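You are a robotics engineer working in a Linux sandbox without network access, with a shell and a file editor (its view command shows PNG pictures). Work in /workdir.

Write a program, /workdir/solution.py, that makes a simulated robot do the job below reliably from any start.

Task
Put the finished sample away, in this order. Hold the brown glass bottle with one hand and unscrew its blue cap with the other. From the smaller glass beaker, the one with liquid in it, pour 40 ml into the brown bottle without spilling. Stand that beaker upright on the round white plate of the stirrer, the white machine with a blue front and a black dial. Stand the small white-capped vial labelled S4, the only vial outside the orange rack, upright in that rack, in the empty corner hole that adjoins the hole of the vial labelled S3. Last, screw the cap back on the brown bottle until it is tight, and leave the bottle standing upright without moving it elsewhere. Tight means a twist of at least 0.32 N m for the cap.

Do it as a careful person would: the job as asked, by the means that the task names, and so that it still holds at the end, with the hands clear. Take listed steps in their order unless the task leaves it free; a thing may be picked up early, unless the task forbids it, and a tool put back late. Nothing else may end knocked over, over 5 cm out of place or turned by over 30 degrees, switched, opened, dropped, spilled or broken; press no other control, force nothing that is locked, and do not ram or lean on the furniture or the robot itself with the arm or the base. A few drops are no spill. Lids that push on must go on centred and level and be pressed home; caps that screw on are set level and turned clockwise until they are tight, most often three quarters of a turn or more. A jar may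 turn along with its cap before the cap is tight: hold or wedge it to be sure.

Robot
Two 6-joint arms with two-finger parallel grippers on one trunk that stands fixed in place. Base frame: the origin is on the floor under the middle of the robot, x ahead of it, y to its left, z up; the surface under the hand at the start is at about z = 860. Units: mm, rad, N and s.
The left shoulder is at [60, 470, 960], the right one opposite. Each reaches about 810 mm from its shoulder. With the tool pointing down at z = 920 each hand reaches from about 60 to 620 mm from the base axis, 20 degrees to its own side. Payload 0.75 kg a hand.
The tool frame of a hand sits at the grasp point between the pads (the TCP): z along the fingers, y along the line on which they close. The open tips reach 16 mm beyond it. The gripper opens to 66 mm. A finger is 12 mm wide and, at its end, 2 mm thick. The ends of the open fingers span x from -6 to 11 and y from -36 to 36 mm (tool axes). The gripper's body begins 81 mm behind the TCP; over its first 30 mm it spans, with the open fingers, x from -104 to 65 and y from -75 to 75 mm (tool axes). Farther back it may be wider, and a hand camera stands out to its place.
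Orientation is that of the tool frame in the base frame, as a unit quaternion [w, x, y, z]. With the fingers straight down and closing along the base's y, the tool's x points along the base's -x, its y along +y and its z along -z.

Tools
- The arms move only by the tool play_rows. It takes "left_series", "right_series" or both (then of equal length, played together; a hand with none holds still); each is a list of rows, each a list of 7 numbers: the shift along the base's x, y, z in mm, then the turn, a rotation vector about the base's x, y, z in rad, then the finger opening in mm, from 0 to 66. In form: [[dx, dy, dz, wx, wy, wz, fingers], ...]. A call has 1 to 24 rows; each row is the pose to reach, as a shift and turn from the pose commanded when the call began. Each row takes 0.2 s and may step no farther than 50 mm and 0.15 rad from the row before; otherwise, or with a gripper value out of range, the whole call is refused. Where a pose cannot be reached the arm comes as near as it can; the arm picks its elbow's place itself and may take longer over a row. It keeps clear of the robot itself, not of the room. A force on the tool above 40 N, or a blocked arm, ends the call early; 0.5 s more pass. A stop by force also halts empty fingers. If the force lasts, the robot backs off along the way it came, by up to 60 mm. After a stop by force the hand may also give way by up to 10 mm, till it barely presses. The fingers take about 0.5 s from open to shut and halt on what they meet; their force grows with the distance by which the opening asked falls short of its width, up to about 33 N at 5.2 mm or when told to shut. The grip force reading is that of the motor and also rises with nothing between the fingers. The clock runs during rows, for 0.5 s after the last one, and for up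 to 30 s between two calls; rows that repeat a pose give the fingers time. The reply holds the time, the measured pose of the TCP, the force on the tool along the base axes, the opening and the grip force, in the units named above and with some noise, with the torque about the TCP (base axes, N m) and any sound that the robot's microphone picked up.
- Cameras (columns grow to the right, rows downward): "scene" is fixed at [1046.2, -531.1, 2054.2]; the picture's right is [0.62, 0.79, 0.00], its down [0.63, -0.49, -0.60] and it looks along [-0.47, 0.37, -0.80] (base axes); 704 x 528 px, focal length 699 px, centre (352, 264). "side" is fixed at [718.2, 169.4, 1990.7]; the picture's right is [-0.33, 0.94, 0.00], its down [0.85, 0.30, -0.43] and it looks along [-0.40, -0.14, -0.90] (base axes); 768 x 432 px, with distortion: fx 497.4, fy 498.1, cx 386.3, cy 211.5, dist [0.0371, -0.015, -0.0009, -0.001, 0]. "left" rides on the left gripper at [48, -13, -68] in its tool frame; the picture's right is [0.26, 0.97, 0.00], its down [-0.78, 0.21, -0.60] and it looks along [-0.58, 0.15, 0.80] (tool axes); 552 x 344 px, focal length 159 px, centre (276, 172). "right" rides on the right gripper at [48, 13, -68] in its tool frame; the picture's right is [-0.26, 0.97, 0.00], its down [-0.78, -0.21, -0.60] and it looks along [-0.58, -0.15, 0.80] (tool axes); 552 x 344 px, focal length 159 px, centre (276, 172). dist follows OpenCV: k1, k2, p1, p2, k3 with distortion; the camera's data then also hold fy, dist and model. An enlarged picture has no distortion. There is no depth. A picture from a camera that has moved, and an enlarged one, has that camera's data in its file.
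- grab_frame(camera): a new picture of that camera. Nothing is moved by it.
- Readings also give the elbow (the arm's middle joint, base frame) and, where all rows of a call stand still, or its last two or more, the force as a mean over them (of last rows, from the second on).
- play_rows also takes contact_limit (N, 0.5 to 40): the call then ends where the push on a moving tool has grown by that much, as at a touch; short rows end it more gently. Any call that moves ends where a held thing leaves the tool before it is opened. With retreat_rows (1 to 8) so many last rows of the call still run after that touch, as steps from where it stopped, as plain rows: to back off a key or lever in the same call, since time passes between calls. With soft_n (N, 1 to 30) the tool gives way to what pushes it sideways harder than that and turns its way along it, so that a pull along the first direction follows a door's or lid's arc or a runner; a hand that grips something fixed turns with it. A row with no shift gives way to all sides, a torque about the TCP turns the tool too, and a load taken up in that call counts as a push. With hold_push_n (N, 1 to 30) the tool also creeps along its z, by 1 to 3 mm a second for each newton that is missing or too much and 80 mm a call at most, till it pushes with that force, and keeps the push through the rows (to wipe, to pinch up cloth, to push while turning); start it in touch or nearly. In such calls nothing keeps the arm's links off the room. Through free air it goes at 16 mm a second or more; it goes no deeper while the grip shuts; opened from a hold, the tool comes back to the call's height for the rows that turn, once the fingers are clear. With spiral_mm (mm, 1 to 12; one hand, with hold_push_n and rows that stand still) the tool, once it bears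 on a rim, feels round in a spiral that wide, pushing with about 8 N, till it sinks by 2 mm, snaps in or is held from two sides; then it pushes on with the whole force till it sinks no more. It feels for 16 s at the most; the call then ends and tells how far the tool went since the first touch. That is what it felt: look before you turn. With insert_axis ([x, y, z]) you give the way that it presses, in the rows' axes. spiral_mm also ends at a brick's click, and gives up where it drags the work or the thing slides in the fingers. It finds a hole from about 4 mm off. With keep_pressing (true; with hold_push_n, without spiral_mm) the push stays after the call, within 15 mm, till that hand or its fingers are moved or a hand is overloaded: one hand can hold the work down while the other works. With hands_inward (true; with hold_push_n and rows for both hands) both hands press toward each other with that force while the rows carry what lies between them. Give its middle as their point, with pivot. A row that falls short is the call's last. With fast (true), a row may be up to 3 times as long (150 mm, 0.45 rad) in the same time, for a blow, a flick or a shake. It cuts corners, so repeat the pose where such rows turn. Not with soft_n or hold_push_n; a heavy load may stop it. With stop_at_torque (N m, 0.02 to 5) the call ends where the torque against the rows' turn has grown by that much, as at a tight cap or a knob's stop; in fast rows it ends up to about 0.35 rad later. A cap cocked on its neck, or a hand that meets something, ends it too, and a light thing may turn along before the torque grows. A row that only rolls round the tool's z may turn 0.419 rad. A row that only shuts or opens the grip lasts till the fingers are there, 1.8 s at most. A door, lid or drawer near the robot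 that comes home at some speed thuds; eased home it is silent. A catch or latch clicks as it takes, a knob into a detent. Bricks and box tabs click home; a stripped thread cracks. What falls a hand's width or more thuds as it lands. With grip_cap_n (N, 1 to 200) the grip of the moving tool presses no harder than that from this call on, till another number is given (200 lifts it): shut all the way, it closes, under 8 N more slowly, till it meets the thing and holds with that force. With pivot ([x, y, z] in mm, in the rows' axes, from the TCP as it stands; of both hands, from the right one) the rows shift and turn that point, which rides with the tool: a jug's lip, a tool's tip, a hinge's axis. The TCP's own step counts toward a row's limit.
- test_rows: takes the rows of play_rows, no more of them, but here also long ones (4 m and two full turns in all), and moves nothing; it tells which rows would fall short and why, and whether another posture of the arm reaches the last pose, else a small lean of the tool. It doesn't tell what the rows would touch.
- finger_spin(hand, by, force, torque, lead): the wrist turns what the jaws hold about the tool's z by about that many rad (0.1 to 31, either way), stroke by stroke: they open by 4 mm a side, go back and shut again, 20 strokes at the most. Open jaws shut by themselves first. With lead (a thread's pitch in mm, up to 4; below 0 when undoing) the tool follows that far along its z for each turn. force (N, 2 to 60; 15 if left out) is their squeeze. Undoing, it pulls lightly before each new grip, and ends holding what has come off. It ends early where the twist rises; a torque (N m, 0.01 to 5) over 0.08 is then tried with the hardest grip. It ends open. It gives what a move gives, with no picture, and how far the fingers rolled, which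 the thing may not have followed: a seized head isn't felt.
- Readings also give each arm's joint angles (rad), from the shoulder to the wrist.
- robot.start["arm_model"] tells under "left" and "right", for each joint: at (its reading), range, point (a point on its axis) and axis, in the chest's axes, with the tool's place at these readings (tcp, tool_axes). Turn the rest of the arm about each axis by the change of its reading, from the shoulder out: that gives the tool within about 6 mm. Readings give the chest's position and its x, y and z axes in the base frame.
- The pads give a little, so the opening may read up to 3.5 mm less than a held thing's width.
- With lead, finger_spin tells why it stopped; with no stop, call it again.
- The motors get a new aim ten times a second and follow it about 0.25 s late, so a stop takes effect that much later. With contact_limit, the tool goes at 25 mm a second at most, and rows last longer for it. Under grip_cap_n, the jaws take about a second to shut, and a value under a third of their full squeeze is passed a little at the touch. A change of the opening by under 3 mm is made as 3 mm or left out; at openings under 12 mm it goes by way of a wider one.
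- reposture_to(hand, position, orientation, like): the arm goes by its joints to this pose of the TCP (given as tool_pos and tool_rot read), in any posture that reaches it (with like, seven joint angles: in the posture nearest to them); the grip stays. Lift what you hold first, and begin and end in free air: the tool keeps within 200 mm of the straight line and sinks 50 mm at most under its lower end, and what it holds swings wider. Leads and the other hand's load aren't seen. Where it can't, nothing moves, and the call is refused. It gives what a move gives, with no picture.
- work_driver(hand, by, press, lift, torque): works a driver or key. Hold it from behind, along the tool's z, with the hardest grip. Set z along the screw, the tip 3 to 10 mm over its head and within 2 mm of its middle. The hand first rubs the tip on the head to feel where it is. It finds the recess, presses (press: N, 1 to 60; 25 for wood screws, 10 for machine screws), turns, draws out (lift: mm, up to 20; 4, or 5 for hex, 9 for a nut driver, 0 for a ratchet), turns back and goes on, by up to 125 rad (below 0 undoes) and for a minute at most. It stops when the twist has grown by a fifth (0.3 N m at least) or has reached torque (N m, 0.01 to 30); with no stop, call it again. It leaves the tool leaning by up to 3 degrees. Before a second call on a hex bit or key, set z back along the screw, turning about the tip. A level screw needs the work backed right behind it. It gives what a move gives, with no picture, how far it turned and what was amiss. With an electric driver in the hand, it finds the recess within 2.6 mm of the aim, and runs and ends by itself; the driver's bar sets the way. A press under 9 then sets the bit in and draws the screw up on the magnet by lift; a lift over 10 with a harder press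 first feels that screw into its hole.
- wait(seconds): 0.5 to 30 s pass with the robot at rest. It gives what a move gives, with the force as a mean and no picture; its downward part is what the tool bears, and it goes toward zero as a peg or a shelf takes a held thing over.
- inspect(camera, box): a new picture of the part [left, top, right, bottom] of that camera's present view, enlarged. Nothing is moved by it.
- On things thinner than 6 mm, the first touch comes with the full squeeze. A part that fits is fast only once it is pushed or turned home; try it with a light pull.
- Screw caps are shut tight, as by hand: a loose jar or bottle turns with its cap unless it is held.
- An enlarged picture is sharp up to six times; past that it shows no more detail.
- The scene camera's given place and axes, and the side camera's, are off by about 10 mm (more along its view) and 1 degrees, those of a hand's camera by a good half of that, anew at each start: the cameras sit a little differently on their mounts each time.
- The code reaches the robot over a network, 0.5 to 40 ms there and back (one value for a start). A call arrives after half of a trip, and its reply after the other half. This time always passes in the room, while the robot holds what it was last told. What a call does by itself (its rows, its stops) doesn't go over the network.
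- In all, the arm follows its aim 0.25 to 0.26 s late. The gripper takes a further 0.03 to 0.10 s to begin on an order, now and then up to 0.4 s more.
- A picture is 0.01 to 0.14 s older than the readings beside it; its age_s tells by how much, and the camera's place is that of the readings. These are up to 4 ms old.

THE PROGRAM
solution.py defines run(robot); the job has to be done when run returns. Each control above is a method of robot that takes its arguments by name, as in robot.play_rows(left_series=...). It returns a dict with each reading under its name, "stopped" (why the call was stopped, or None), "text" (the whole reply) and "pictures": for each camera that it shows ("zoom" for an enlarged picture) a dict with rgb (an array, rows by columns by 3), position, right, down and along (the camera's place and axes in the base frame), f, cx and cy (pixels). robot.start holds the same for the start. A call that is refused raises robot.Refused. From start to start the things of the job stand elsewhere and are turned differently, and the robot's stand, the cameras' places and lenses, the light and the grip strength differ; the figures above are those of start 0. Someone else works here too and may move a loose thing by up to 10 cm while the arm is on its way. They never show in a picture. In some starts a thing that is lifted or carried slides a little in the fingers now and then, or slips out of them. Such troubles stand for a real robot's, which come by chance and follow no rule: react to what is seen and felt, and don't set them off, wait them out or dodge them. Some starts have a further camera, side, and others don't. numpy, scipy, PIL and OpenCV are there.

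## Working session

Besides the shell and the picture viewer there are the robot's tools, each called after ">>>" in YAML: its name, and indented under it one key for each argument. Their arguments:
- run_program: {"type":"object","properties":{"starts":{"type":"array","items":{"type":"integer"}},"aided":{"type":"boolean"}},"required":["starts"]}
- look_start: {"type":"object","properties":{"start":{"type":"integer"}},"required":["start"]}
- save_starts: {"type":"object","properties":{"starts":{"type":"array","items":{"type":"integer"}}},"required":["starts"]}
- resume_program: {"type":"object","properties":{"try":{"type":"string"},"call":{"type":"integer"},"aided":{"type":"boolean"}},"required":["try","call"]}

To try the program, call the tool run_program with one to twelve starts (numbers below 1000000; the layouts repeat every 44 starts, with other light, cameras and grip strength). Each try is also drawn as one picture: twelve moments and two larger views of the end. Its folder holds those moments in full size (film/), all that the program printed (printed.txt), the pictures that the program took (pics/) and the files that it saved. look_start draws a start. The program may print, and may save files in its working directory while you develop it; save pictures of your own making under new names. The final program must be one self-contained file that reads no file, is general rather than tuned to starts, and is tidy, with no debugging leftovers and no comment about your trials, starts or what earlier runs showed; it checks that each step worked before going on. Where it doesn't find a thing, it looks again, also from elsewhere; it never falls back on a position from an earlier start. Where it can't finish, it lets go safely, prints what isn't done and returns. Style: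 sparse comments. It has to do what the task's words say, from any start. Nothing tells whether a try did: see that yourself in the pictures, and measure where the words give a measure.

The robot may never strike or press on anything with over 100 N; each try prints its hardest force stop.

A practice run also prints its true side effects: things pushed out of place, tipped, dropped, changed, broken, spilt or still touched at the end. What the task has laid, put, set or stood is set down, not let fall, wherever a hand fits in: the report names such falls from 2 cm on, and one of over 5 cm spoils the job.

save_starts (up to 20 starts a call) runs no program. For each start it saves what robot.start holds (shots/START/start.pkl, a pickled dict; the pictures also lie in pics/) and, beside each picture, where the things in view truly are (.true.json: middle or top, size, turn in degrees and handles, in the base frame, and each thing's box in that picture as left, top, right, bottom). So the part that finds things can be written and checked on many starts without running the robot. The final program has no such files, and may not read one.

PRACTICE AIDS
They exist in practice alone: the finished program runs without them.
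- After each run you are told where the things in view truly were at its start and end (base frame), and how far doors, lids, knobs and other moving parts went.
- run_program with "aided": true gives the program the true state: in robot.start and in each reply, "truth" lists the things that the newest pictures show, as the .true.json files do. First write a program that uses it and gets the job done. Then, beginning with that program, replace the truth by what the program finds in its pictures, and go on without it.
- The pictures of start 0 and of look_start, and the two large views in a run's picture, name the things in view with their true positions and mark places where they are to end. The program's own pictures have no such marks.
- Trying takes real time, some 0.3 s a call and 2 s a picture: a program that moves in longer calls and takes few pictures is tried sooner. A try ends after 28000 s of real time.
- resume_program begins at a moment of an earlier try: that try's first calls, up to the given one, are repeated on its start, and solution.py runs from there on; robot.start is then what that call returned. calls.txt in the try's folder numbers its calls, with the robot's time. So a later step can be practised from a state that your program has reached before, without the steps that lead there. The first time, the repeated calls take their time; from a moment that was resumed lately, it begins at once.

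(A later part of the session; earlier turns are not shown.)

```bash
cd /workdir; cat src/c_fit.py src/d_things.py src/e_hand.py
```

```text
def tones(rgb, floor=15):
    """Colours on a scale on which a step of 1 is about one percent."""
    return 100 * np.log(rgb.astype(np.float32) + floor)


def brightness(rgb):
    return tones(rgb).mean(2)


def darkness(rgb):
    return -brightness(rgb)


def blueness(rgb):
    return 1.5 * tones(rgb, 80) @ np.float32([-1, 0, 1])


def orangeness(rgb):
    return tones(rgb) @ np.float32([1.3, 0, -1])


def wetness(rgb):
    return tones(rgb) @ np.float32([-2.3, 0.9, 0.9])


def ring(radius, z, n=72):
    a = np.arange(n) * 2 * np.pi / n
    return np.c_[radius * np.cos(a), radius * np.sin(a), np.full(n, float(z))]


def rectangle(middle, size, z, n=12):
    s, o = (np.arange(n) + 1) / (n + 1) - 0.5, np.full(n, 0.5)
    return np.c_[middle[0] + size[0] * np.r_[s, o, -s, -o], middle[1] + size[1] * np.r_[-o, s, o, -s], np.full(4 * n, float(z))]


class Edge:
    """A contour of a thing: a step down in a signal from inside to outside, or a line of some width."""

    def __init__(self, points, signal, contrast, width=0.0, hull=False, either=False, keep=None):
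        self.cloud, self.signal, self.contrast = np.vstack(points), signal, contrast
        self.width, self.hull, self.either, self.keep = width, hull, either, keep

    def points(self, project):
        if not self.hull:
            return self.cloud
        uv = project(self.cloud)
        hull = cv2.convexHull(uv.astype(np.float32), returnPoints=False).ravel()
        hull = np.r_[hull, hull[0]]
        way = np.r_[0, np.cumsum(np.linalg.norm(np.diff(uv[hull], axis=0), axis=1))]
        stops = np.linspace(0, way[-1], 90, endpoint=False)
        return np.column_stack([np.interp(stops, way, self.cloud[hull, k]) for k in range(3)])

    def strength(self, inner, on, outer):
        if not self.width:
            return np.abs(inner - outer) if self.either else inner - outer
        ridge = on - 0.7 * np.maximum(inner, outer) - 0.3 * np.minimum(inner, outer)
        return np.maximum(ridge, 0.7 * np.minimum(inner, outer) + 0.3 * np.maximum(inner, outer) - on) if self.either else ridge

    def seek(self, view, place, reach):
        """Where the contour lies in a view, up to reach mm off: points, pixels, normals per mm, count of points in view."""
        points = self.points(lambda cloud: view.project(place(cloud)))
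        uv = view.project(place(points))
        scale = view.f / max(view.depth(place(points)).mean(), 20)
        soft = max(1.0, 0.35 * scale * self.width if self.width else 0.1 * scale * reach)
        along = np.roll(uv, -1, 0) - np.roll(uv, 1, 0)
        out = along[:, ::-1] * [1, -1] / np.maximum(np.linalg.norm(along, axis=1, keepdims=True), 1e-6)
        out *= np.sign(((uv - uv.mean(0)) * out).sum())
        n = int(2 * (reach * scale + 6 * soft))
        steps = np.arange(-n, n + 1) / 2
        spots = uv[:, None] + steps[:, None] * out[:, None]
        values = sum(view.sample(view.signal(self.signal), spots + k * along[:, None] / 8) for k in (-1, 0, 1)) / 3
        values = cv2.GaussianBlur(values, (2 * int(6 * soft) + 1, 1), 2 * soft, borderType=cv2.BORDER_REPLICATE)
        gap = int(round((5 if self.width else 3) * soft))
        score = self.strength(np.roll(values, gap, 1), values, np.roll(values, -gap, 1))
        peak = (score >= np.roll(score, 1, 1)) & (score >= np.roll(score, -1, 1)) & (np.abs(steps) <= reach * scale + 0.5)
        merit = np.tanh(score / (4 * self.contrast)) * (1 - 0.5 * (steps / (reach * scale + 1)) ** 2)
        k = np.where(peak, merit, -2).argmax(1)
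        a, b, c = (score[np.arange(len(k)), k + d] for d in (-1, 0, 1))
        shown = view.inside(uv, 3) & (True if self.keep is None else self.keep(points))
        good = shown & peak.any(1) & (b > self.contrast)
        offset = steps[k] + 0.25 * (a - c) / np.minimum(a + c - 2 * b, -1e-6)
        return points[good], (uv + offset[:, None] * out)[good], out[good] / scale, shown.sum()


STANDING = (10, 10, 1, 1e-5, 1e-5, 1e-5)


def tamed(misses):
    return 0.5 * np.sign(misses) * np.sqrt(np.log1p(misses ** 2))


def fit(views, edges, p, R=np.eye(3), spread=STANDING, reaches=(6, 3, 1.5)):
    """Fit a thing's pose to its edges; gives its place, its axes and the share of the edges found in each view."""
    p0, spread, x = np.array(p, float), np.array(spread, float), np.zeros(6)

    def placed(y, points):
        return p0 + y[:3] + points @ (turn(y[3:]) @ R).T

    def misses(y):
        return [((views[i].project(placed(y, points)) - uv) * out).sum(1) for i, points, uv, out, _ in found]

    for reach in reaches:
        found = [(i, *edge.seek(view, lambda points: placed(x, points), reach)) for i, view in enumerate(views) for edge in edges]
        x = least_squares(lambda y: np.r_[tamed(np.concatenate(misses(y)) * 4 / reach), y / spread], x,
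                          x_scale=spread, max_nfev=25).x
    share = np.zeros((2, len(views)))
    for m, (i, *_, n) in zip(misses(x), found):
        share[:, i] += (np.abs(m) < 0.5 * reaches[-1]).sum(), n
    return p0 + x[:3], turn(x[3:]) @ R, share[0] / np.maximum(share[1], 30)


class Plane:
    """A level grid on which pictures are laid to search them for things of known height."""

    def __init__(self, low, high, step=1.5):
        self.step = step
        self.xy = np.dstack(np.meshgrid(np.arange(low[0], high[0], step), np.arange(low[1], high[1], step), indexing='ij'))

    def lay(self, view, signal, height):
        """A view's signal on the grid at this height, and where it is in view and sharp."""
        points = np.dstack([self.xy, np.full(self.xy.shape[:2], BENCH + height)])
        uv = view.project(points)
        blur = ((points - view.p) ** 2).sum(2) / max(view.p[2] - BENCH - height, 1) / view.f
        return view.sample(view.signal(signal), uv), view.inside(uv, 1) & (view.depth(points) > 10) & (blur < 6)

    def circles(self, view, radius, height, signal, contrast, line=False):
        """For each place, the share of a circle round it that shows in the view."""
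        flat, valid = self.lay(view, signal, height)
        flat = cv2.GaussianBlur(flat, (0, 0), 0.7)
        edge = Edge([ring(radius, height)], signal, contrast, width=line)

        def moved(image, d):
            shift = np.float32([[1, 0, -d[1] / self.step], [0, 1, -d[0] / self.step]])
            return cv2.warpAffine(image, shift, image.shape[::-1], borderMode=cv2.BORDER_REPLICATE)

        total = np.zeros_like(flat)
        for out in ring(1, 0, 20):
            across = np.cross(UP, out)
            smooth = (moved(flat, 2 * across) + moved(flat, -2 * across)) / 2
            gap = out * (3 if line else 2)
            strength = edge.strength(moved(smooth, -gap), smooth, moved(smooth, gap))
            total += moved(np.clip(strength / contrast, -0.5, 1) * valid, radius * out) / 20
        return total

    def peaks(self, score, count=3, gap=30):
        """The best places and their scores."""
        score, found = score.copy(), []
        for _ in range(count):
            best = np.unravel_index(score.argmax(), score.shape)
            found.append((at(self.xy[best], 0), float(score[best])))
            score[np.linalg.norm(self.xy - self.xy[best], axis=2) < gap] = -1
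        return found

    def search(self, views, circles, count=3):
        """The places at which most views show these circles."""
        shares = np.sort([sum(self.circles(view, *circle) for circle in circles) for view in views], axis=0)
        return self.peaks(shares[-max(2, len(views) // 4):].mean(0), count)


class Thing:
    """Something that stands on the bench: its outline as (radius, height) steps, its looks and its place."""

    name, outline, circles, edges = '', [], [], []
    spread = (10, 10, 2, 1e-5, 1e-5, 1e-5)
    likely, certain = 0.45, 0.4

    def __init__(self, place=None):
        self.place, self.axes = place, np.eye(3)

    def middle(self):
        return self.place + self.outline[-1][1] / 2 * UP

    def size(self):
        return float(np.hypot(self.outline[0][0], self.outline[-1][1] / 2)) + 10

    def gap(self, points):
        """Distance from the nearest of these points."""
        d = points - self.place
        out = np.hypot(d[:, 0], d[:, 1])
        return min(float(np.hypot(np.maximum(out - r, 0), np.maximum(d[:, 2] - h, 0)).min()) for r, h in self.outline)

    def search(self, plane, views, taken=()):
        """Look for it all over a plane."""
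        for place, score in plane.search(views, self.circles, 8):
            if score > self.likely and all(other.gap(place[None]) > 0 for other in taken):
                self.place = place
                return True
        return False

    def confirm(self, view, edges=None):
        """Measure its place in a close picture, if it is where it was thought to be."""
        place, axes, share = fit([view], edges or self.edges, at(self.place, 0), self.axes, self.spread, (8, 4, 2, 1.3))
        if share[0] < self.certain or abs(place[2] - BENCH) > 7:
            return False
        self.place, self.axes = place, axes
        return True


def cap_edges(foot):
    return [Edge([ring(23.7, foot), ring(23.7, foot + 25), ring(23.1, foot + 26)], blueness, 15, hull=True)]


class Cap(Thing):
    name, outline = 'blue cap', [(23.5, 26)]
    circles, edges = [(23, 26, blueness, 25)], cap_edges(0)
    SEATED, LOOSE = 116.0, 120.0


class Bottle(Thing):
    name = 'brown bottle'
    MOUTH = 136.0
    BODY = [Edge([ring(35, 3), ring(35, 88), ring(17.5, 113)], darkness, 15, hull=True, keep=lambda p: p[:, 2] < 110)]
    NECK = [Edge([ring(17.5, 113), ring(17.5, MOUTH)], darkness, 12, hull=True, keep=lambda p: p[:, 2] > 116)]
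    likely = 0.8

    def __init__(self):
        super().__init__()
        self.wear_cap(True)

    def wear_cap(self, capped):
        self.outline = [(35, 92), (28, 106), (23.5, 146) if capped else (17.5, self.MOUTH)]
        self.edges = self.BODY + (cap_edges(Cap.SEATED) if capped else self.NECK)
        self.circles = [(35, 88, darkness, 30), (23, 142, blueness, 25) if capped else (35, 2, darkness, 30)]


class Beaker(Thing):
    name, outline = 'small beaker', [(28, 71)]
    RIM, BORE, HEIGHT, FLOOR = 26.2, 24.5, 70.0, 1.5
    ML_PER_MM = np.pi * BORE ** 2 / 1000
    circles = [(26, 70, darkness, 6, True)]
    edges = [Edge([ring(RIM, HEIGHT)], darkness, 6, width=1.3),
             Edge([ring(24.6, 0.3), ring(25.7, 2), ring(25.7, 66)], darkness, 4, width=0.8, hull=True, keep=lambda p: p[:, 2] < 60)]
    likely, certain = 0.38, 0.35

    def content(self, view):
        """Millilitres by the liquid's surface, or None if it does not show."""
        levels = np.arange(3, 62, 0.25)
        uv = view.project(self.place + ring(self.BORE, 0, 90) + levels[:, None, None] * UP)
        out = (np.roll(uv, -1, 1) - np.roll(uv, 1, 1))[..., ::-1] * [1, -1]
        out *= np.sign(((uv - uv.mean(1, keepdims=True)) * out).sum((1, 2), keepdims=True))
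        out *= 0.8 * view.f / view.depth(self.middle()) / np.linalg.norm(out, axis=2, keepdims=True)
        wet = cv2.GaussianBlur(view.signal(wetness), (0, 0), 1.0)
        score = np.tanh((view.sample(wet, uv - out) - view.sample(wet, uv + out)) / 15).mean(1)
        best = score.argmax()
        if score[best] < 0.3:
            return None
        weight = np.maximum(score - 0.6 * score[best], 0) * (np.abs(levels - levels[best]) < 3)
        return float(weight @ levels / weight.sum() - self.FLOOR) * self.ML_PER_MM

    def spout(self, view):
        """Bearing of the spout in a picture from above."""
        bearings, span = np.radians(np.arange(0, 360, 5.0)), np.radians(np.linspace(-12, 12, 9))
        dark = cv2.GaussianBlur(view.signal(darkness), (0, 0), 0.3 * view.f / view.depth(self.place + self.HEIGHT * UP))
        a = bearings[:, None] + span

        def shade(r):
            return view.sample(dark, view.project(self.place + np.dstack([r * np.cos(a), r * np.sin(a), 0 * a + self.HEIGHT])))

        def line(r):
            return np.tanh((shade(r) - (shade(r - 2.2) + shade(r + 2.2)) / 2) / 25).mean(1)

        return bearings[np.argmax(line(self.RIM + 3 - 7.8 * np.abs(span)) - line(self.RIM))]

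    @classmethod
    def tilt_for(cls, content):
        """The tilt at which this much stays in the beaker."""
        x = (np.arange(200) / 100 - 0.995) * cls.BORE
        tilts = np.radians(np.arange(88, 5, -0.25))[:, None]
        depth = np.maximum(cls.HEIGHT - cls.FLOOR - (cls.BORE - x) * np.tan(tilts) + 1.3 / np.cos(tilts), 0)
        return float(np.interp(content, depth @ np.sqrt(cls.BORE ** 2 - x ** 2) * cls.BORE / 50000, tilts[:, 0]))


class Vial(Thing):
    name, outline = 'vial S4', [(15, 60)]
    circles = [(14.7, 60, brightness, 8)]
    edges = [Edge([ring(14.7, 60)], brightness, 5, either=True)]
    likely, certain = 0.65, 0.6


class Plate(Thing):
    name, outline = "stirrer's plate", [(100, 70)]
    circles = [(67, 70, brightness, 6)]
    edges = [Edge([ring(67, 70, 120)], brightness, 3, either=True)]


class Rack(Thing):
    """Its x points to the back, away from the robot."""

    name, outline = 'orange rack', [(83, 65)]
    HOLES = [(x, y) for x in (-21, 21) for y in (-42, 0, 42)]
    TOP, FLOOR = 26.0, 4.0
    edges = [Edge([rectangle((0, 0), (94, 136), TOP, 30)], orangeness, 20)] + [
        Edge([rectangle(hole, (32, 32), 26, 6)], darkness, 6) for hole in HOLES]
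    spread = (10, 10, 2, 1e-5, 1e-5, 0.1)
    likely, certain = 0.3, 0.25

    def hole(self, xy):
        return self.place + self.axes @ [*xy, self.FLOOR]

    def gap(self, points):
        d = np.abs((points - self.place) @ self.axes) - [47, 68, self.TOP]
        vials = [Vial(self.hole(hole)).gap(points) for hole in self.HOLES]
        return min(float(np.linalg.norm(np.maximum(d, 0), axis=1).min()), *vials)

    def search(self, plane, views, taken=()):
        """Look for an orange rectangle of its size."""
        votes, count = 0, 0
        for view in views:
            flat, valid = plane.lay(view, orangeness, 22)
            if valid.any():
                orange = (flat > np.median(flat[valid]) + 70) & valid
                votes += cv2.morphologyEx(orange.astype(np.uint8), cv2.MORPH_CLOSE, np.ones((31, 31))) * valid
                count += valid.astype(int)
        share = (votes / np.maximum(count, 3)).astype(np.float32)
        s = np.arange(-66, 67) * plane.step
        found = []
        for heading in np.radians(np.arange(-88, 90, 4)):
            x, y = np.abs(np.dstack(np.meshgrid(s, s, indexing='ij')) @ rot_z(heading)[:2, :2]).transpose(2, 0, 1)
            inside = (x < 47) & (y < 68)
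            around = (x < 62) & (y < 83) & ~inside
            score = cv2.filter2D(share, -1, (inside / inside.sum() - around / around.sum()).astype(np.float32))
            found.append((*plane.peaks(score, 1)[0], heading))
        place, score, heading = max(found, key=lambda entry: entry[1])
        if score > self.likely:
            self.place, self.axes = place, rot_z(heading)
        return score > self.likely


def label_scores(view, foot):
    """How well the label of a vial reads as S1, S2 and S3."""
    a, z = np.meshgrid(bearing(view.p - foot) + np.arange(-20, 20, 0.25) / 14, np.arange(49, 25, -0.25))
    flat = view.sample(view.signal(darkness), view.project(foot + np.dstack([14 * np.cos(a), 14 * np.sin(a), z])))

    def ink(image):
        return cv2.GaussianBlur(image, (0, 0), 1.5) - cv2.GaussianBlur(image, (0, 0), 6)

    scores = []
    for digit in '123':
        best = -1
        for scale in (0.9, 1.0, 1.1):
            text = np.zeros((120, 160), np.uint8)
            cv2.putText(text, 'S', (12, 100), cv2.FONT_HERSHEY_SIMPLEX, 3.7, 255, 9)
            cv2.putText(text, digit, (86, 100), cv2.FONT_HERSHEY_SIMPLEX, 2.6, 255, 9)
            text = cv2.resize(text, None, fx=scale / 2, fy=0.5, interpolation=cv2.INTER_AREA).astype(np.float32)
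            best = max(best, cv2.matchTemplate(ink(flat), ink(text), cv2.TM_CCOEFF_NORMED).max())
        scores.append(float(best))
    return scores


class Slipped(Failed):
    """What a hand held has left it."""


def block(xs, ys, zs, step=14):
    grid = np.stack(np.meshgrid(*[np.linspace(a, b, 2 + int(abs(b - a) / step)) for a, b in (xs, ys, zs)]), -1).reshape(-1, 3)
    return grid[np.any((grid == grid.min(0)) | (grid == grid.max(0)), axis=1)]


class Hand(Arm):
    """An arm with its shape, what it holds, and moves that keep clear of the things around."""

    BODY = np.vstack([block((31, 65), (-30, 30), (-85, -51)), block((-104, -25), (-22, 22), (-125, -81)),
                      block((-22, 22), (-75, 75), (-111, -81)), block((-30, 30), (-30, 30), (-215, -111), 25)])
    FINGER = np.array([(x, y, 16 - d) for d in (0, 7, 14, 22, 30, 40, 52, 65, 80)
                       for x in np.linspace(-1 - 0.36 * min(d, 60), 8.5 + 0.33 * min(d, 65), 3)
                       for y in (0.1 * d, 3 + 0.42 * min(d, 55))])

    def __init__(self, robot, side, things):
        super().__init__(robot, side)
        self.things, self.other = things, None
        self.load, self.seat, self.load_width = None, None, None

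    def cloud(self, q, width=None):
        """Points on hand, forearm and load."""
        R, p, _, joints = self.chain(q + self.offsets(q))
        finger = self.FINGER + [0, (self.width if width is None else width) / 2, 0]
        points = [self.BODY, finger, finger * [1, -1, 1]]
        if self.load:
            radius, height = self.load.outline[-1]
            points.append(self.seat[1] + np.vstack([ring(radius, 0, 12), ring(radius, height, 12)]) @ self.seat[0].T)
        fore = np.linspace(joints[2], joints[3], 8)[:, None] + 32 * np.vstack([np.eye(3), -np.eye(3)])
        return np.vstack([p + np.vstack(points) @ R.T, fore.reshape(-1, 3)])

    def room(self, path, skip=(), width=None):
        """Least distance to the bench, the things on it and the other hand along joint readings."""
        points = np.vstack([self.cloud(q, width) for q in path])
        gaps = [thing.gap(points) for thing in self.things if thing.place is not None and thing is not self.load and thing not in skip]
        other = cKDTree(self.other.cloud(self.other.q)).query(points, distance_upper_bound=60)[0].min()
        return min(*gaps, other - 5, points[:, 2].min() - BENCH + 8, 50)

    def cheapest(self, options, skip=(), width=None):
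        """Of (cost, poses, ...) the cheapest, counting lack of room and of reach."""
        found, least = None, np.inf
        for option in sorted(options, key=lambda option: option[0]):
            if option[0] >= least:
                break
            path = self.trace(option[1])
            if path is None:
                continue
            room = self.room(path, skip, width)
            cost = option[0] + 0.15 * max(0, 20 - room) + 0.04 * max(0, max(map(self.stretch, path)) - 570)
            if room > 3 and cost < least:
                found, least = option, cost
        if found is None:
            raise Failed(f'the {self.side} hand has no room or reach')
        return least, *found[1:]

    def best(self, options, skip=(), width=None):
        return self.cheapest(options, skip, width)[1:]

    def play(self, aims, grip=None, **options):
        stop = super().play(aims, grip, **options)
        if self.load and self.grip == 0 and (self.width < self.load_width - 8 or 'left the' in (stop or '')):
            thing, self.load = self.load, None
            thing.place = at(self.pose()[1], 0)
            raise Slipped(f'the {thing.name} slipped from the {self.side} hand')
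        return stop

    def raised(self, q, lift):
        """Joint readings with the tool higher, drawn back as far as its reach needs."""
        R, p = self.pose(q)
        for back in np.arange(0, 200, 20):
            higher = self.solve(R, p + lift * UP - back * level(q[0]), q)
            if higher is not None and self.stretch(higher) < max(575, self.stretch(q) + 2):
                return higher
        return q

    def travel(self, goal, speed=180.0):
        """Go to joint readings, over whatever is in the way."""
        if goal is None:
            raise Failed(f'the {self.side} hand does not reach so far')
        for _ in range(3):
            wanted = min(30, self.room([self.q]) - 2, self.room([goal]) - 2)
            routes = []
            for first, last in ((0, 0), (60, 0), (0, 60), (60, 60), (130, 60), (60, 130), (130, 130), (200, 200)):
                stops = [self.raised(q, lift) for q, lift in ((self.q, first), (goal, last)) if lift] + [goal]
                path = np.vstack([np.linspace(a, b, 3 + int(12 * np.abs(b - a).max())) for a, b in zip([self.q] + stops, stops)])
                routes.append((self.room(path), stops))
                if routes[-1][0] >= wanted:
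                    break
            room, stops = max(routes, key=lambda route: route[0])
            if room < min(wanted, 8):
                raise Failed(f'the {self.side} hand finds no free way')
            if not any(self.swing(q, speed, rest=int(q is goal)) for q in stops) and np.abs(self.q - goal).max() < 0.1:
                return
        raise Failed(f'the {self.side} arm is held up')

    def go(self, R, p, speed=180.0):
        self.travel(self.solve(R, p), speed)

    def reach(self, R, p, speed=60.0):
        """A straight move that has to arrive."""
        for _ in range(2):
            if not self.line(R, p, speed) and norm(self.pose()[1] - p) < 12:
                return
        raise Failed(f'the {self.side} hand is held up')

    def shut(self, name, least, most):
        self.fingers(0, rest=2)
        if not least < self.width < most:
            width = self.width
            self.fingers(OPEN)
            raise Failed(f'the fingers shut to {width:.0f} mm on the {name}')

    def take(self, thing, heading, height):
        """Note how a thing that stands at its place sits in the shut fingers, which hold it at this height."""
        R, p = self.pose()
        up = unit(R.T @ UP * [1, 0, 1])
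        middle = R.T @ (thing.place + height * UP - p) * [1, 0, 1]
        ahead = R.T @ level(heading)
        ahead = unit(ahead - up * (ahead @ up))
        self.load, self.load_width = thing, self.width
        self.seat = np.column_stack([ahead, np.cross(up, ahead), up]), middle - height * up

    def carried(self):
        """Axes and foot of the load."""
        R, p = self.pose()
        return R @ self.seat[0], p + R @ self.seat[1]

    def carrying(self, axes, foot):
        """The tool's pose that gives the load these axes and this foot."""
        R = axes @ self.seat[0].T
        return R, foot - R @ self.seat[1]

    def sink(self, axes, foot, rows=5):
        """Lower the load straight; gives how far above its aim it has stayed."""
        self.nudge(*self.carrying(axes, foot), [0.25, 0.25, 1.0], 0.03, self.seat[1], rows)
        return self.carried()[1][2] - foot[2]

    def put(self, heading, foot, opening=OPEN):
        """Set the load down and open the fingers."""
        axes = rot_z(heading)
        self.reach(*self.carrying(axes, foot + 12 * UP))
        self.settle(*self.carrying(axes, foot + 10 * UP), across=2.0, height=3.0, point=self.seat[1], tries=3)
        for depth in (4, 8, 12):
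            if self.sink(axes, foot - depth * UP) > 1.8:
                break
        self.let_go(opening)

    def let_go(self, opening=OPEN):
        self.load.place, self.load = self.carried()[1], None
        self.play([self.q + 0.3 * self.lag])
        self.fingers(opening, rest=2)
```

```bash
cd /workdir; cat src/f_job.py src/g_bottle.py src/h_beaker.py src/i_vial.py; cat dev/plan.py dev/dbg.py
```

```text
class Job:
    """The bench, the two hands and the ways of finding things that all steps share."""

    def __init__(self, robot):
        self.robot = robot
        self.things = Bottle(), Cap(), Beaker(), Vial(), Rack(), Plate()
        self.bottle, self.cap, self.beaker, self.vial, self.rack, self.plate = self.things
        self.left, self.right = self.hands = Hand(robot, 'left', self.things), Hand(robot, 'right', self.things)
        self.left.other, self.right.other = self.right, self.left
        self.bench = Bench(robot, self.hands)

    def pictures(self, hand, stops):
        views = []
        for q in stops:
            if q is not None and hand.room([q]) > 25:
                hand.travel(q, speed=220)
                views.append(hand.look())
        return views

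    def rest(self, hand):
        """Lift a hand and draw it back to its own side."""
        self.rise(hand)
        heading = -0.15 * np.sign(hand.base[1])
        hand.go(facing(heading, 1.2), at(hand.base + 260 * level(heading), 290), speed=220)

    @staticmethod
    def rise(hand, height=200):
        lift = BENCH + height - hand.pose()[1][2]
        if lift > 10:
            hand.reach(*hand.pose(hand.raised(hand.q, lift)), speed=120)

    def survey(self):
        for hand in self.hands:
            hand.travel(self.bench.parking(hand), speed=220)
        self.bench.draw()
        taken = []
        for hand in (self.right, self.left):
            views = self.pictures(hand, self.bench.tour(hand))
            self.rest(hand)
            if not self.bench.calibrate(hand, views):
                raise Failed(f'the {hand.side} arm could not be calibrated')
            taken += [(hand, view) for view in views]
        views = [view.placed(*hand.eye(view.q)) for hand, view in taken] + [self.bench.overview]
        plane = Plane((240, -600), (880, 420))
        for thing, hand in ((self.rack, self.left), (self.plate, self.right), (self.bottle, self.right),
                            (self.beaker, self.right), (self.vial, self.left)):
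            if not thing.search(plane, views, self.others(thing)):
                self.search(hand, thing)
                self.rest(hand)

    def others(self, thing):
        return [other for other in self.things if other is not thing and other.place is not None]

    def search(self, hand, thing):
        """Look for a thing from above: round its last place, then all over the bench."""
        self.rise(hand)
        if thing.place is not None:
            toward = bearing(thing.place - hand.base)
            spots = [at(thing.place - back * level(toward + swerve), 240) for back, swerve in ((170, -0.6), (90, 0), (170, 0.6))]
            views = self.pictures(hand, [hand.solve(facing(bearing(thing.place - p), 1.1), p) for p in spots])
            views.append(self.bench.zoom(thing.middle(), 170))
            if thing.search(Plane(thing.place[:2] - 200, thing.place[:2] + 200), views, self.others(thing)):
                return
        views = self.pictures(hand, self.bench.tour(hand))
        self.rest(hand)
        if not thing.search(Plane((240, -600), (880, 420)), views + [self.bench.mosaic()], self.others(thing)):
            raise Failed(f'the {thing.name} is not to be found')

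    def inspect(self, hand, thing, plan):
        """Measure a thing from the viewpoints of a plan; if it is not there, find it and plan anew."""
        for _ in range(3):
            viewpoints, *rest = plan()
            views = []
            for R, p in viewpoints:
                hand.go(R, p)
                views.append(hand.look(thing.middle(), thing.size()))
                if not thing.confirm(views[-1]):
                    break
            else:
                return views, *rest
            self.search(hand, thing)
        raise Failed(f'the {thing.name} does not show clearly')


class CapWork:
    """One hand holds the bottle by its shoulder, the other works the cap."""

    HOLD, GRIP, LOOSELY = 104.0, 141.0, 56.0

    def __init__(self, job):
        self.job, self.bottle, self.cap = job, job.bottle, job.cap
        self.holder, self.turner = job.left, job.right
        self.holding = False

    def plan_hold(self):
        hand, place = self.holder, self.bottle.place
        toward = bearing(place - hand.base)
        options = []
        for swerve in np.arange(-0.9, 0.8, 0.15):
            for pitch in (0.0, 0.15, 0.3):
                R = facing(toward + swerve, pitch)
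                options.append((abs(swerve) + 3 * pitch, [(R, at(place, self.HOLD) - s * R[:, 2]) for s in (75, 50, 25, 4)]))
        poses, = hand.best(options, skip=[self.bottle], width=OPEN)
        above, = hand.best([(back / 100, [(facing(toward, 0.9), at(place - back * level(toward), 190))]) for back in range(90, 250, 20)])
        return [above[0], poses[0]], poses[0][0]

    def hold(self):
        if self.holding:
            return
        hand = self.holder
        _, R = self.job.inspect(hand, self.bottle, self.plan_hold)
        p = self.bottle.place + self.HOLD * UP - 4 * R[:, 2]
        hand.settle(R, p - 66 * R[:, 2], across=2.0, tries=3)
        hand.reach(R, p, speed=45)
        hand.settle(R, p, across=1.0, height=1.5)
        try:
            hand.shut(self.bottle.name, 49, 62)
        except Failed:
            hand.reach(R, p - 75 * R[:, 2])
            raise
        self.holding = True

    def release(self):
        if self.holding:
            self.holding = False
            self.holder.fingers(OPEN, rest=2)
            R, p = self.holder.pose()
            self.holder.reach(R, p - 70 * R[:, 2] + 8 * UP)

    def plan_strokes(self):
        """The least lean of the hand that allows long strokes; gives its viewpoint, the lean and the strokes' ends."""
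        hand, top = self.turner, at(self.bottle.place, self.GRIP)
        toward = bearing(top - hand.base)
        for lean in (0.0, 0.35, 0.5, 0.62, 0.75):
            longest, run = [], []
            for heading in toward + (np.arange(-2.9, 2.95, 0.1) if lean == 0 else np.arange(-1.0, 1.05, 0.05)):
                q = hand.solve(facing(heading, np.pi / 2 - lean), top)
                free = q is not None and hand.stretch(q) < 586 and hand.room([q], [self.bottle], self.LOOSELY) > 2
                run = run + [heading] if free else []
                longest = max(longest, run, key=len)
            if longest and longest[-1] - longest[0] > 1.35:
                middle, half = (longest[0] + longest[-1]) / 2, min((longest[-1] - longest[0]) / 2, 1.35)
                above = facing(middle, np.pi / 2 - lean), top + 32 * UP
                q = hand.solve(*above)
                if q is not None and hand.stretch(q) < 588:
                    return [above], np.pi / 2 - lean, (middle - half, middle + half)
        raise Failed('the cap is out of reach')

    def stroke(self, by, **options):
        """Turn the hand about the cap's axis, anticlockwise from above."""
        hand = self.turner
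        R, p = hand.pose()
        axis = R @ facing(0, self.pitch)[2]
        rows = int(np.ceil(abs(by) / (0.13 if self.pitch > 1.5 else 0.07)))
        path = hand.trace([(turn(s * by * axis) @ R, p) for s in np.arange(1, rows + 1) / rows], hand.q)
        if path is None:
            raise Failed('the stroke is out of reach')
        return hand.follow(path, **options)

    def heading(self):
        """Where in its stroke the turning hand is."""
        middle = np.mean(self.ends)
        return middle + wrap(bearing(self.turner.pose()[0][:, 1]) - np.pi / 2 - middle)

    def grip(self, heading):
        """Take the cap anew at this heading."""
        hand = self.turner
        if hand.grip != self.LOOSELY:
            hand.play([hand.q + 0.3 * hand.lag])
            hand.fingers(self.LOOSELY)
        if abs(heading - self.heading()) > 0.05:
            self.stroke(heading - self.heading())
        hand.settle(facing(heading, self.pitch), self.axis + self.GRIP * UP, across=0.8, height=1.3, tries=4)
        hand.shut(self.cap.name, 42, 49)

    def seen_cap(self, height):
        """Axes and foot of a cap that is about this high over the bottle, in the holding hand's picture."""
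        view = self.holder.look(at(self.bottle.place, 138), 45)
        foot, axes, share = fit([view], cap_edges(0), self.neck + height * UP, spread=(4, 4, 6, 0.05, 0.05, 1e-5), reaches=(8, 4, 2, 1.2))
        return axes, foot

    def unscrew(self):
        hand = self.turner
        self.hold()
        self.neck = self.bottle.place
        hand.fingers(self.LOOSELY)
        _, self.pitch, self.ends = self.job.inspect(hand, self.bottle, self.plan_strokes)
        self.axis, middle = self.bottle.place, np.mean(self.ends)
        R = facing(middle, self.pitch)
        self.seen_cap(Cap.SEATED)
        hand.settle(R, self.axis + (self.GRIP + 22) * UP, across=1.5, height=4, tries=3)
        hand.reach(R, self.axis + self.GRIP * UP, speed=35)
        turned = 0.0
        while turned < 8.2:
            self.grip(self.ends[0])
            start = self.heading()
            self.stroke(self.ends[1] - start)
            turned += self.heading() - start
            self.seen_cap(Cap.SEATED + 2)
        self.grip(middle)
        self.cap.place = self.axis + Cap.LOOSE * UP
        hand.take(self.cap, middle, 15)
        hand.sink(rot_z(middle), self.cap.place + 10 * UP)
        self.seen_cap(Cap.LOOSE + 10)
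        hand.reach(*hand.carrying(rot_z(middle), self.cap.place + 32 * UP), speed=35)
        self.seen_cap(Cap.LOOSE + 32)
        self.bottle.wear_cap(False)

    def lay_cap(self):
        """Put the cap on a free spot near the bench's front."""
        hand, job = self.turner, self.job
        options = []
        for x in job.rack.place[0] - np.array([230, 200, 170]):
            for y in np.sign(hand.base[1]) * np.arange(160, 560, 30):
                spot = at((x, y), 0)
                toward = bearing(spot - hand.base)
                nearest = min(thing.gap(spot[None]) for thing in job.others(self.cap))
                way = apart(spot, job.beaker.place - 110 * unit(at(job.beaker.place, 0) - at(hand.base, 0)))
                cost = max(0, 130 - nearest) / 20 + max(0, 120 - way) / 20 + apart(spot, self.bottle.place) / 500
                heading = toward - (np.pi / 2 if self.pitch > 1.5 else 0)
                options.append((cost, [hand.carrying(rot_z(heading), spot + h * UP) for h in (70, 8)], heading, spot))
        poses, heading, spot = hand.best(options)
        hand.go(*poses[0])
        hand.put(heading, spot)
        hand.reach(*poses[0])

    def plan_pick(self):
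        hand, place = self.turner, self.cap.place
        toward = bearing(place - hand.base)
        options = []
        for swerve in np.arange(-2.8, 2.9, 0.2) if self.pitch > 1.5 else np.arange(-0.8, 0.9, 0.2):
            R = facing(toward + swerve, self.pitch)
            cost = abs(swerve + np.pi / 2) if self.pitch > 1.5 else abs(swerve)
            options.append((cost, [(R, at(place, h)) for h in (75, 45, 22)], toward + swerve))
        poses, heading = hand.best(options, skip=[self.cap], width=OPEN)
        return poses[:1], heading

    def pick_cap(self):
        hand = self.turner
        _, heading = self.job.inspect(hand, self.cap, self.plan_pick)
        R, p = facing(heading, self.pitch), self.cap.place + 22 * UP
        hand.reach(R, p, speed=40)
        hand.settle(R, p, across=1.0, height=1.3)
        hand.shut(self.cap.name, 42, 49)
        self.cap.confirm(hand.look(self.cap.middle(), 35))
        hand.take(self.cap, heading, 15)
        hand.reach(R, p + 50 * UP)

    def refit(self):
        hand = self.turner
        self.hold()
        view = self.holder.look(at(self.bottle.place, 125), 35)
        self.neck, _, share = fit([view], Bottle.NECK, self.bottle.place, spread=(4, 4, 3, 1e-5, 1e-5, 1e-5), reaches=(5, 2.5, 1.2))
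        _, self.pitch, self.ends = self.plan_strokes()
        self.pick_cap()
        middle = np.mean(self.ends)
        axes, foot = rot_z(middle), at(self.neck, Bottle.MOUTH + 6)
        hand.go(*hand.carrying(axes, foot + 12 * UP))
        for _ in range(4):
            hand.settle(*hand.carrying(axes, foot), across=0.5, height=2.0, point=hand.seat[1])
            _, seen = self.seen_cap(Bottle.MOUTH + 6)
            miss = self.neck + (Bottle.MOUTH + 6) * UP - seen
            foot = hand.carried()[1] + miss
            if norm(miss[:2]) < 0.7:
                break
        hand.sink(axes, foot - 12 * UP, rows=8)
        self.seen_cap(Bottle.MOUTH - 6)
        hand.sink(axes, foot - 22 * UP)
        self.seen_cap(Cap.LOOSE)
        self.axis = hand.carried()[1] * [1, 1, 0] + [0, 0, foot[2] - Bottle.MOUTH - 6]
        hand.let_go(self.LOOSELY)
        self.cap.place = None
        self.bottle.wear_cap(True)

    def twist(self):
        return self.turner.reply[self.turner.side + '_ft_torque'][2]

    def tighten(self):
        hand = self.turner
        tight = False
        for _ in range(9):
            self.grip(self.ends[1])
            if self.stroke(self.ends[0] - self.heading(), stop_at_torque=0.3):
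                for _ in range(12):
                    tight = abs(self.twist()) > 0.7
                    if tight or self.heading() < self.ends[0] - 0.1:
                        break
                    self.stroke(-0.06)
            self.seen_cap(Cap.SEATED + 2)
            if tight:
                break
        hand.play([hand.q + 0.3 * hand.lag])
        hand.fingers(self.LOOSELY)
        self.job.rise(hand, 180)
        if not tight:
            raise Failed('the cap does not get tight')


class Pouring:
    """The right hand pours in stages, reading the beaker's level on the bench between them."""

    WANTED, GRIP, PITCH = 40.0, 38.0, np.radians(35)

    def __init__(self, job):
        self.job, self.hand, self.beaker, self.bottle = job, job.right, job.beaker, job.bottle
        self.full = self.spout = None

    def viewpoints(self, heading):
        place = at(self.beaker.place, 0)
        return [(facing(heading, 1.45), place + 125 * UP + 10 * level(heading)),
                (facing(heading, 1.0), place + 112 * UP - 48 * level(heading))]

    def grasp_way(self, heading, place):
        R = facing(heading, self.PITCH)
        return [(R, place + self.GRIP * UP - back * level(heading) + up * UP) for back, up in ((60, 35), (45, 12), (20, 4), (0, 0))]

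    def plan_look(self):
        toward = bearing(self.beaker.place - self.hand.base)
        return self.hand.best([(abs(swerve), self.viewpoints(toward + swerve)) for swerve in np.arange(-1.2, 1.3, 0.2)], width=OPEN)

    def measure(self):
        """How much is in the beaker, by two pictures from the hand and one from the scene camera."""
        self.hand.fingers(OPEN, rest=0)
        views, = self.job.inspect(self.hand, self.beaker, self.plan_look)
        place, amounts = self.beaker.place, []
        for view in [self.job.bench.zoom(self.beaker.middle(), 55)] + views:
            if self.beaker.confirm(view):
                amounts.append(self.beaker.content(view))
                if view is views[0]:
                    self.spout = self.beaker.spout(view)
        self.beaker.place = place
        amounts = [amount for amount in amounts if amount is not None]
        if not amounts:
            raise Failed('the level in the beaker does not show')
        return float(np.median(amounts))

    def pouring(self, side, direction, tilt, up=0.0):
        """Axes and foot of the beaker when it pours over the rim at this side of the hand, into this direction."""
        axes = turn(tilt * np.cross(UP, level(direction))) @ rot_z(direction - side)
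        lip = at(self.bottle.place, Bottle.MOUTH + 7 + min(25, 11 / np.tan(max(tilt, 0.1))) + up) - 6 * level(direction)
        return axes, lip - axes @ (Beaker.RIM * level(side) + Beaker.HEIGHT * UP)

    def plan_pour(self):
        """Heading of the grasp, side of the rim to pour over (clear of the spout) and direction to pour in."""
        hand, place = self.hand, self.beaker.place
        toward, onward = bearing(place - hand.base), bearing(self.bottle.place - hand.base)
        seat = facing(0, self.PITCH)
        plans = []
        for side in np.arange(-1.0, 1.1, 0.25):
            ways = []
            for direction in onward + side + np.arange(-1.2, 1.3, 0.15):
                tipped = [self.pouring(side, direction, tilt) for tilt in (0.6, 0.9, 1.2, 1.47)]
                ways.append((0.5 * abs(direction - side - onward) + 0.8 * abs(side),
                             [(axes @ seat, foot + self.GRIP * axes[:, 2]) for axes, foot in tipped], direction))
            grasps = [(abs(swerve), self.grasp_way(toward + swerve, place), toward + swerve) for swerve in np.arange(-0.9, 1.0, 0.15)
                      if abs(wrap(toward + swerve + side - self.spout)) > 0.8]
            try:
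                first, _, heading = hand.cheapest(grasps, [self.beaker], OPEN)
                second, _, direction = hand.cheapest(ways, [self.beaker], 52)
            except Failed:
                continue
            plans.append((first + second, heading, side, direction))
        if not plans:
            raise Failed('there is no room to pour')
        return min(plans)[1:]

    def grasp(self, heading):
        hand = self.hand
        way = self.grasp_way(heading, self.beaker.place)
        hand.go(*way[0], speed=120)
        hand.reach(*way[1])
        hand.settle(*way[1], across=2.0, height=3.0, tries=3)
        hand.reach(*way[3], speed=45)
        hand.settle(*way[3], across=1.2, height=2.0)
        try:
            hand.shut(self.beaker.name, 48, 56)
        except Failed:
            self.back_off(heading)
            raise
        hand.take(self.beaker, heading, self.GRIP)

    def back_off(self, heading):
        R, p = self.hand.pose()
        self.hand.reach(R, p - 48 * level(heading) + 18 * UP)
        self.hand.reach(R, p - 65 * level(heading) + 60 * UP, speed=100)

    def tip(self, side, direction, start, end):
        hand = self.hand
        lip = hand.seat[1] + hand.seat[0] @ (Beaker.RIM * level(side) + Beaker.HEIGHT * UP)

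        def pose(tilt, up=0.0):
            return hand.carrying(*self.pouring(side, direction, tilt, up))

        hand.go(*pose(0.5, 20), speed=140)
        hand.follow(hand.trace([pose(0.5 + s * (start - 0.5), 20 - 20 * s) for s in hand.eased(8)], hand.q))
        hand.settle(*pose(start), across=1.5, height=2.5, point=lip, tries=4)
        rows = int((end - start) / 0.008) + 1
        hand.follow(hand.trace([pose(tilt) for tilt in np.linspace(start, end, rows + 1)[1:]], hand.q), rest=5)
        self.robot_wait(5)
        reached = np.arccos(hand.carried()[0][2, 2])
        hand.follow(hand.trace([pose(end + s * (0.5 - end), 20 * s ** 2) for s in hand.eased(10)], hand.q))
        return reached

    def robot_wait(self, seconds):
        self.hand.read(self.job.robot.wait(seconds=seconds))

    def pour(self):
        hand = self.hand
        content = self.measure()
        self.full = content if self.full is None else self.full
        offset = 0.0
        for stage in range(5):
            missing = self.WANTED - (self.full - content)
            if missing < 1.3:
                return
            aim = content - (missing - 7 if missing > 20 else missing)
            heading, side, direction = self.plan_pour()
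            home = self.beaker.place
            self.grasp(heading)
            hand.reach(*hand.carrying(rot_z(heading), home + 40 * UP))
            start, end = Beaker.tilt_for(content) + offset - 0.1, Beaker.tilt_for(aim) + offset
            reached = self.tip(side, direction, start, end)
            hand.go(*hand.carrying(rot_z(heading), home + 40 * UP), speed=140)
            hand.put(heading, home)
            self.back_off(heading)
            content = self.measure()
            offset = reached - Beaker.tilt_for(content)
        raise Failed('the amount is not right')

    def plan_plate(self):
        hand, place = self.hand, self.job.plate.place
        toward = bearing(place - hand.base)
        return hand.best([(back / 100, [(facing(toward, 0.95), at(place - back * level(toward), 210))]) for back in range(70, 300, 20)])

    def stand(self):
        hand, plate = self.hand, self.job.plate
        self.job.inspect(hand, plate, self.plan_plate)
        self.job.inspect(hand, self.beaker, self.plan_look)
        toward = bearing(self.beaker.place - hand.base)
        _, heading = hand.best([(abs(s), self.grasp_way(toward + s, self.beaker.place), toward + s) for s in np.arange(-0.9, 1.0, 0.15)],
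                               [self.beaker], OPEN)
        home = self.beaker.place
        self.grasp(heading)
        hand.reach(*hand.carrying(rot_z(heading), home + 135 * UP), speed=100)
        heading, foot = bearing(plate.place - hand.base), plate.place + 70 * UP
        axes = rot_z(heading)
        hand.go(*hand.carrying(axes, foot + 65 * UP - 170 * level(heading)), speed=140)
        hand.reach(*hand.carrying(axes, foot + 45 * UP - 30 * level(heading)), speed=90)
        hand.put(heading, foot)
        self.back_off(heading)
        R, p = hand.pose()
        hand.reach(facing(heading, 0.9), p - 30 * level(heading) + 30 * UP, speed=100)
        view = hand.look(self.beaker.middle(), 80)
        place, _, share = fit([view], Beaker.edges, self.beaker.place, spread=(10, 10, 2, 1e-5, 1e-5, 1e-5))


class Racking:
    """The left hand, camera on top, stands the vial in the rack."""

    GRIP = 58.0

    def __init__(self, job):
        self.job, self.hand, self.vial, self.rack = job, job.left, job.vial, job.rack
        self.hole = None

    def plan_read(self):
        hand, rack = self.hand, self.rack
        ahead = bearing(rack.axes[:, 0])
        return hand.best([(abs(swerve + 0.3) + (back - 90) / 100, [(facing(ahead + swerve, 1.0), at(rack.place - back * level(ahead + swerve), 135))])
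                          for swerve in np.arange(-0.7, 0.3, 0.2) for back in (90, 120, 150)])

    def choose_hole(self):
        """The back corner behind the front corner's vial that reads S3."""
        (view,), = self.job.inspect(self.hand, self.rack, self.plan_read)
        view = self.hand.look(self.rack.place + self.rack.axes @ [-21, 0, 40], 50)
        leads = {}
        for y in (-42, 42):
            one, _, three = label_scores(view, self.rack.hole((-21, y)) - Rack.FLOOR * UP)
            leads[y] = three - one
        if abs(leads[42] - leads[-42]) < 0.1:
            raise Failed('the labels in the rack cannot be read')
        self.hole = 21, max(leads, key=leads.get)

    def tool(self, heading, pitch, foot):
        return facing(heading, pitch, np.pi), foot + self.GRIP * UP - 7 * level(heading)

    def plan_insert(self):
        hand, foot = self.hand, self.rack.hole(self.hole)
        toward = bearing(foot - hand.base)
        options = [(3 * (0.9 - pitch) + abs(swerve - 0.2), [self.tool(toward + swerve, pitch, foot + h * UP) for h in (72, 30)], toward + swerve, pitch)
                   for pitch in np.arange(0.5, 0.91, 0.1) for swerve in (-0.3, -0.2, 0.2, 0.3)]
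        return hand.best(options, width=30)

    def plan_pick(self):
        hand, foot = self.hand, at(self.vial.place, 0)
        toward = bearing(foot - hand.base)
        options = [(abs(swerve - 0.2), [self.tool(toward + swerve, self.pitch, foot + h * UP - b * level(toward + swerve)) for h, b in ((45, 20), (25, 10), (0, 0))],
                    toward + swerve) for swerve in np.r_[-1.2:-0.15:0.15, 0.2:1.3:0.15]]
        poses, heading = hand.best(options, [self.vial], 46)
        return poses[:1], heading

    def stow(self):
        hand, job = self.hand, self.job
        if self.hole is None:
            self.choose_hole()
        _, _, self.pitch = self.plan_insert()
        job.inspect(hand, self.rack, lambda: (self.plan_insert()[0][:1],))
        job.rise(hand)
        hand.fingers(46, rest=0)
        _, heading = job.inspect(hand, self.vial, self.plan_pick)
        R, p = self.tool(heading, self.pitch, self.vial.place)
        hand.reach(R, p, speed=40)
        hand.settle(R, p, across=1.0, height=1.5)
        hand.shut(self.vial.name, 25, 32)
        self.vial.confirm(hand.look(self.vial.place + 60 * UP, 25))
        hand.take(self.vial, heading, 54)
        hand.reach(R, p + 40 * UP)
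        _, heading, _ = self.plan_insert()
        axes, foot = rot_z(heading), self.rack.hole(self.hole)
        hand.go(*hand.carrying(axes, foot + 72 * UP))
        hand.settle(*hand.carrying(axes, foot + 66 * UP), across=2.0, height=4, point=hand.seat[1], tries=3)
        hand.reach(*hand.carrying(axes, foot + 30 * UP), speed=30)
        self.rack.confirm(hand.look(self.rack.middle(), 90))
        foot = self.rack.hole(self.hole)
        hand.settle(*hand.carrying(axes, foot + 27 * UP), across=0.6, height=2.0, point=hand.seat[1])
        hand.sink(axes, foot + 14 * UP, rows=8)
        hand.sink(axes, foot + 1 * UP)
        hand.let_go(37)
        R, p = hand.pose()
        hand.reach(R, p + 35 * UP - 10 * level(heading), speed=40)
        self.vial.place = None
        hand.look(self.rack.middle(), 90)
        hand.reach(R, p + 90 * UP - 70 * level(heading), speed=100)
        hand.fingers(OPEN, rest=0)
from dbg import *
LAY=pickle.load(open('layouts.pkl','rb'))
class Fake:
    def __init__(s,st): s.start=st
def world(s):
    st=pickle.load(open(f'/workdir/shots/{s}/start.pkl','rb')); job=Job(Fake(st)); T=LAY[s]
    g=lambda n:at(list(T[n])[0],0)
    P=g('stirrer plate'); job.plate.place=P; job.bottle.place=g('lab bottle'); job.beaker.place=g('small beaker'); job.vial.place=P+[-300,220,0]; job.rack.place=P+[-140,295,0]; job.rack.axes=rot_z(.05)
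    for h in job.hands:
        hd=-0.15*np.sign(h.base[1]); h.q=h.solve(facing(hd,1.2),at(h.base+260*level(hd),290))
    return job,list(T['small beaker'].values())[0]['yaw']
if __name__=='__main__':
  for s in map(int,sys.argv[1:]):
    job,yaw=world(s); c=CapWork(job); L,R=job.hands; t=time.time(); o=[s,'d%d'%apart(job.bottle.place,R.base)]
    try:
        v,Rh=c.plan_hold(); L.q=L.solve(Rh,at(job.bottle.place,104)-4*Rh[:,2]); L.width=57
        o+=['hold sw%.2f p%.2f rm%d'%(wrap(bearing(Rh[:,2])-bearing(job.bottle.place-L.base)),-np.arcsin(Rh[2,2]),L.room([L.q],[job.bottle]))]
        v,pitch,ends=c.plan_strokes(); tw=bearing(job.bottle.place-R.base); o+=['lean%.2f %.1f..%.1f'%(np.pi/2-pitch,ends[0]-tw,ends[1]-tw)]
        job.bottle.wear_cap(False); p=Pouring(job); p.spout=np.radians(yaw+180); h,side,d=p.plan_pour()
        seat=facing(0,p.PITCH); path=R.trace([(a@seat,f+38*a[:,2]) for a,f in (p.pouring(side,d,t_) for t_ in (.5,.9,1.2,1.47))])
        o+=['pour sw%.2f side%.2f dir%.2f rm%d st%d q3 %.1f q4 %.1f'%(h-bearing(job.beaker.place-R.base),side,d-side-tw,R.room(path,[job.beaker],52),max(map(R.stretch,path)),max(abs(q[3]) for q in path),min(abs(q[4]) for q in path))]
        k=Racking(job); k.hole=(21,-42); L.q=L.solve(facing(0,1.2),at((320,430),290)); R.q=R.solve(facing(0,1.2),at((320,-430),290)); k.plan_read(); ps,hd,k.pitch=k.plan_insert(); v,hv=k.plan_pick(); o+=['vial p%.1f sw%.2f/%.2f'%(k.pitch,hd-bearing(job.rack.hole(k.hole)-L.base),hv-bearing(job.vial.place-L.base))]
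    except Failed as e: o+=[e]
    print(*o,'%.0fs'%(time.time()-t),sep=' | ',flush=True)
import sys; sys.path.insert(0,'/workdir/dev')
from prog import *
import prog, glob
def view(path):
    with open(path if path[0]=='/' else '/workdir/runs/'+path+'.vw','rb') as f:
        u=prog._U(f); u.robot=None; v=u.load()[1]; v.signals={}; return v
def logs(run):
    out=[]
    with open('/workdir/runs/'+run+'/log.pkl','rb') as f:
        while True:
            try: out.append(pickle.load(f))
            except EOFError: return out
def circ(c,r,n=90):
    a=np.linspace(0,2*np.pi,n); return np.array(c)+r*np.c_[np.cos(a),np.sin(a),0*a]
def overlay(v,curves,scale=1,col=(255,0,0)):
    im=cv2.resize(v.rgb,None,fx=scale,fy=scale,interpolation=cv2.INTER_CUBIC).copy()
    for c in curves:
        for p in v.project(c)*scale-.5: 
            if abs(p).max()<5000: cv2.circle(im,(int(p[0]*16),int(p[1]*16)),10,col,-1,cv2.LINE_AA,4)
    return im
def show(ims,cols=3,w=640,out='/workdir/v/a.png'):
    ims=[cv2.resize(i,(w,int(i.shape[0]*w/i.shape[1])),interpolation=cv2.INTER_AREA) for i in ims]; h=max(i.shape[0] for i in ims)
    W=np.zeros((h*((len(ims)+cols-1)//cols),w*min(cols,len(ims)),3),np.uint8)
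    for k,i in enumerate(ims): W[k//cols*h:k//cols*h+i.shape[0],k%cols*w:k%cols*w+w]=i if i.ndim==3 else i[...,None]
    cv2.imwrite(out,W[...,::-1])
DS=[2,3,5,11,13,14,16,19,25,31,35]
def data(s):
    b,L,R,D=restore(None,'020_start%d/data'%s); A={'left':L,'right':R}
    def fresh(v): v.signals={}; return v
    for a,v in D['cal']: fresh(v)
    D['views']=[fresh(v.placed(*A[a].eye(v.q))) for a,v in D['cal']]+[fresh(b.overview)]
    for k in ('ks','br','bl','rack','vial','label'):
        if k in D: fresh(D[k])
    for v in D['k']: fresh(v)
    return b,L,R,D
def drawfit(v,edges,p,R=np.eye(3),reach=1.5,scale=1.5):
    im=cv2.resize(v.rgb,None,fx=scale,fy=scale,interpolation=cv2.INTER_CUBIC).copy(); place=lambda c:p+c@R.T
    def dots(uv,col,r):
        for q in uv*scale-.5:
            if abs(q).max()<5000: cv2.circle(im,(int(q[0]*16),int(q[1]*16)),r,col,-1,cv2.LINE_AA,4)
    for e in edges:
        dots(v.project(place(e.points(lambda c:v.project(place(c))))),(255,0,0),14)
        dots(e.seek(v,place,reach)[1],(0,255,0),14)
    return im
```

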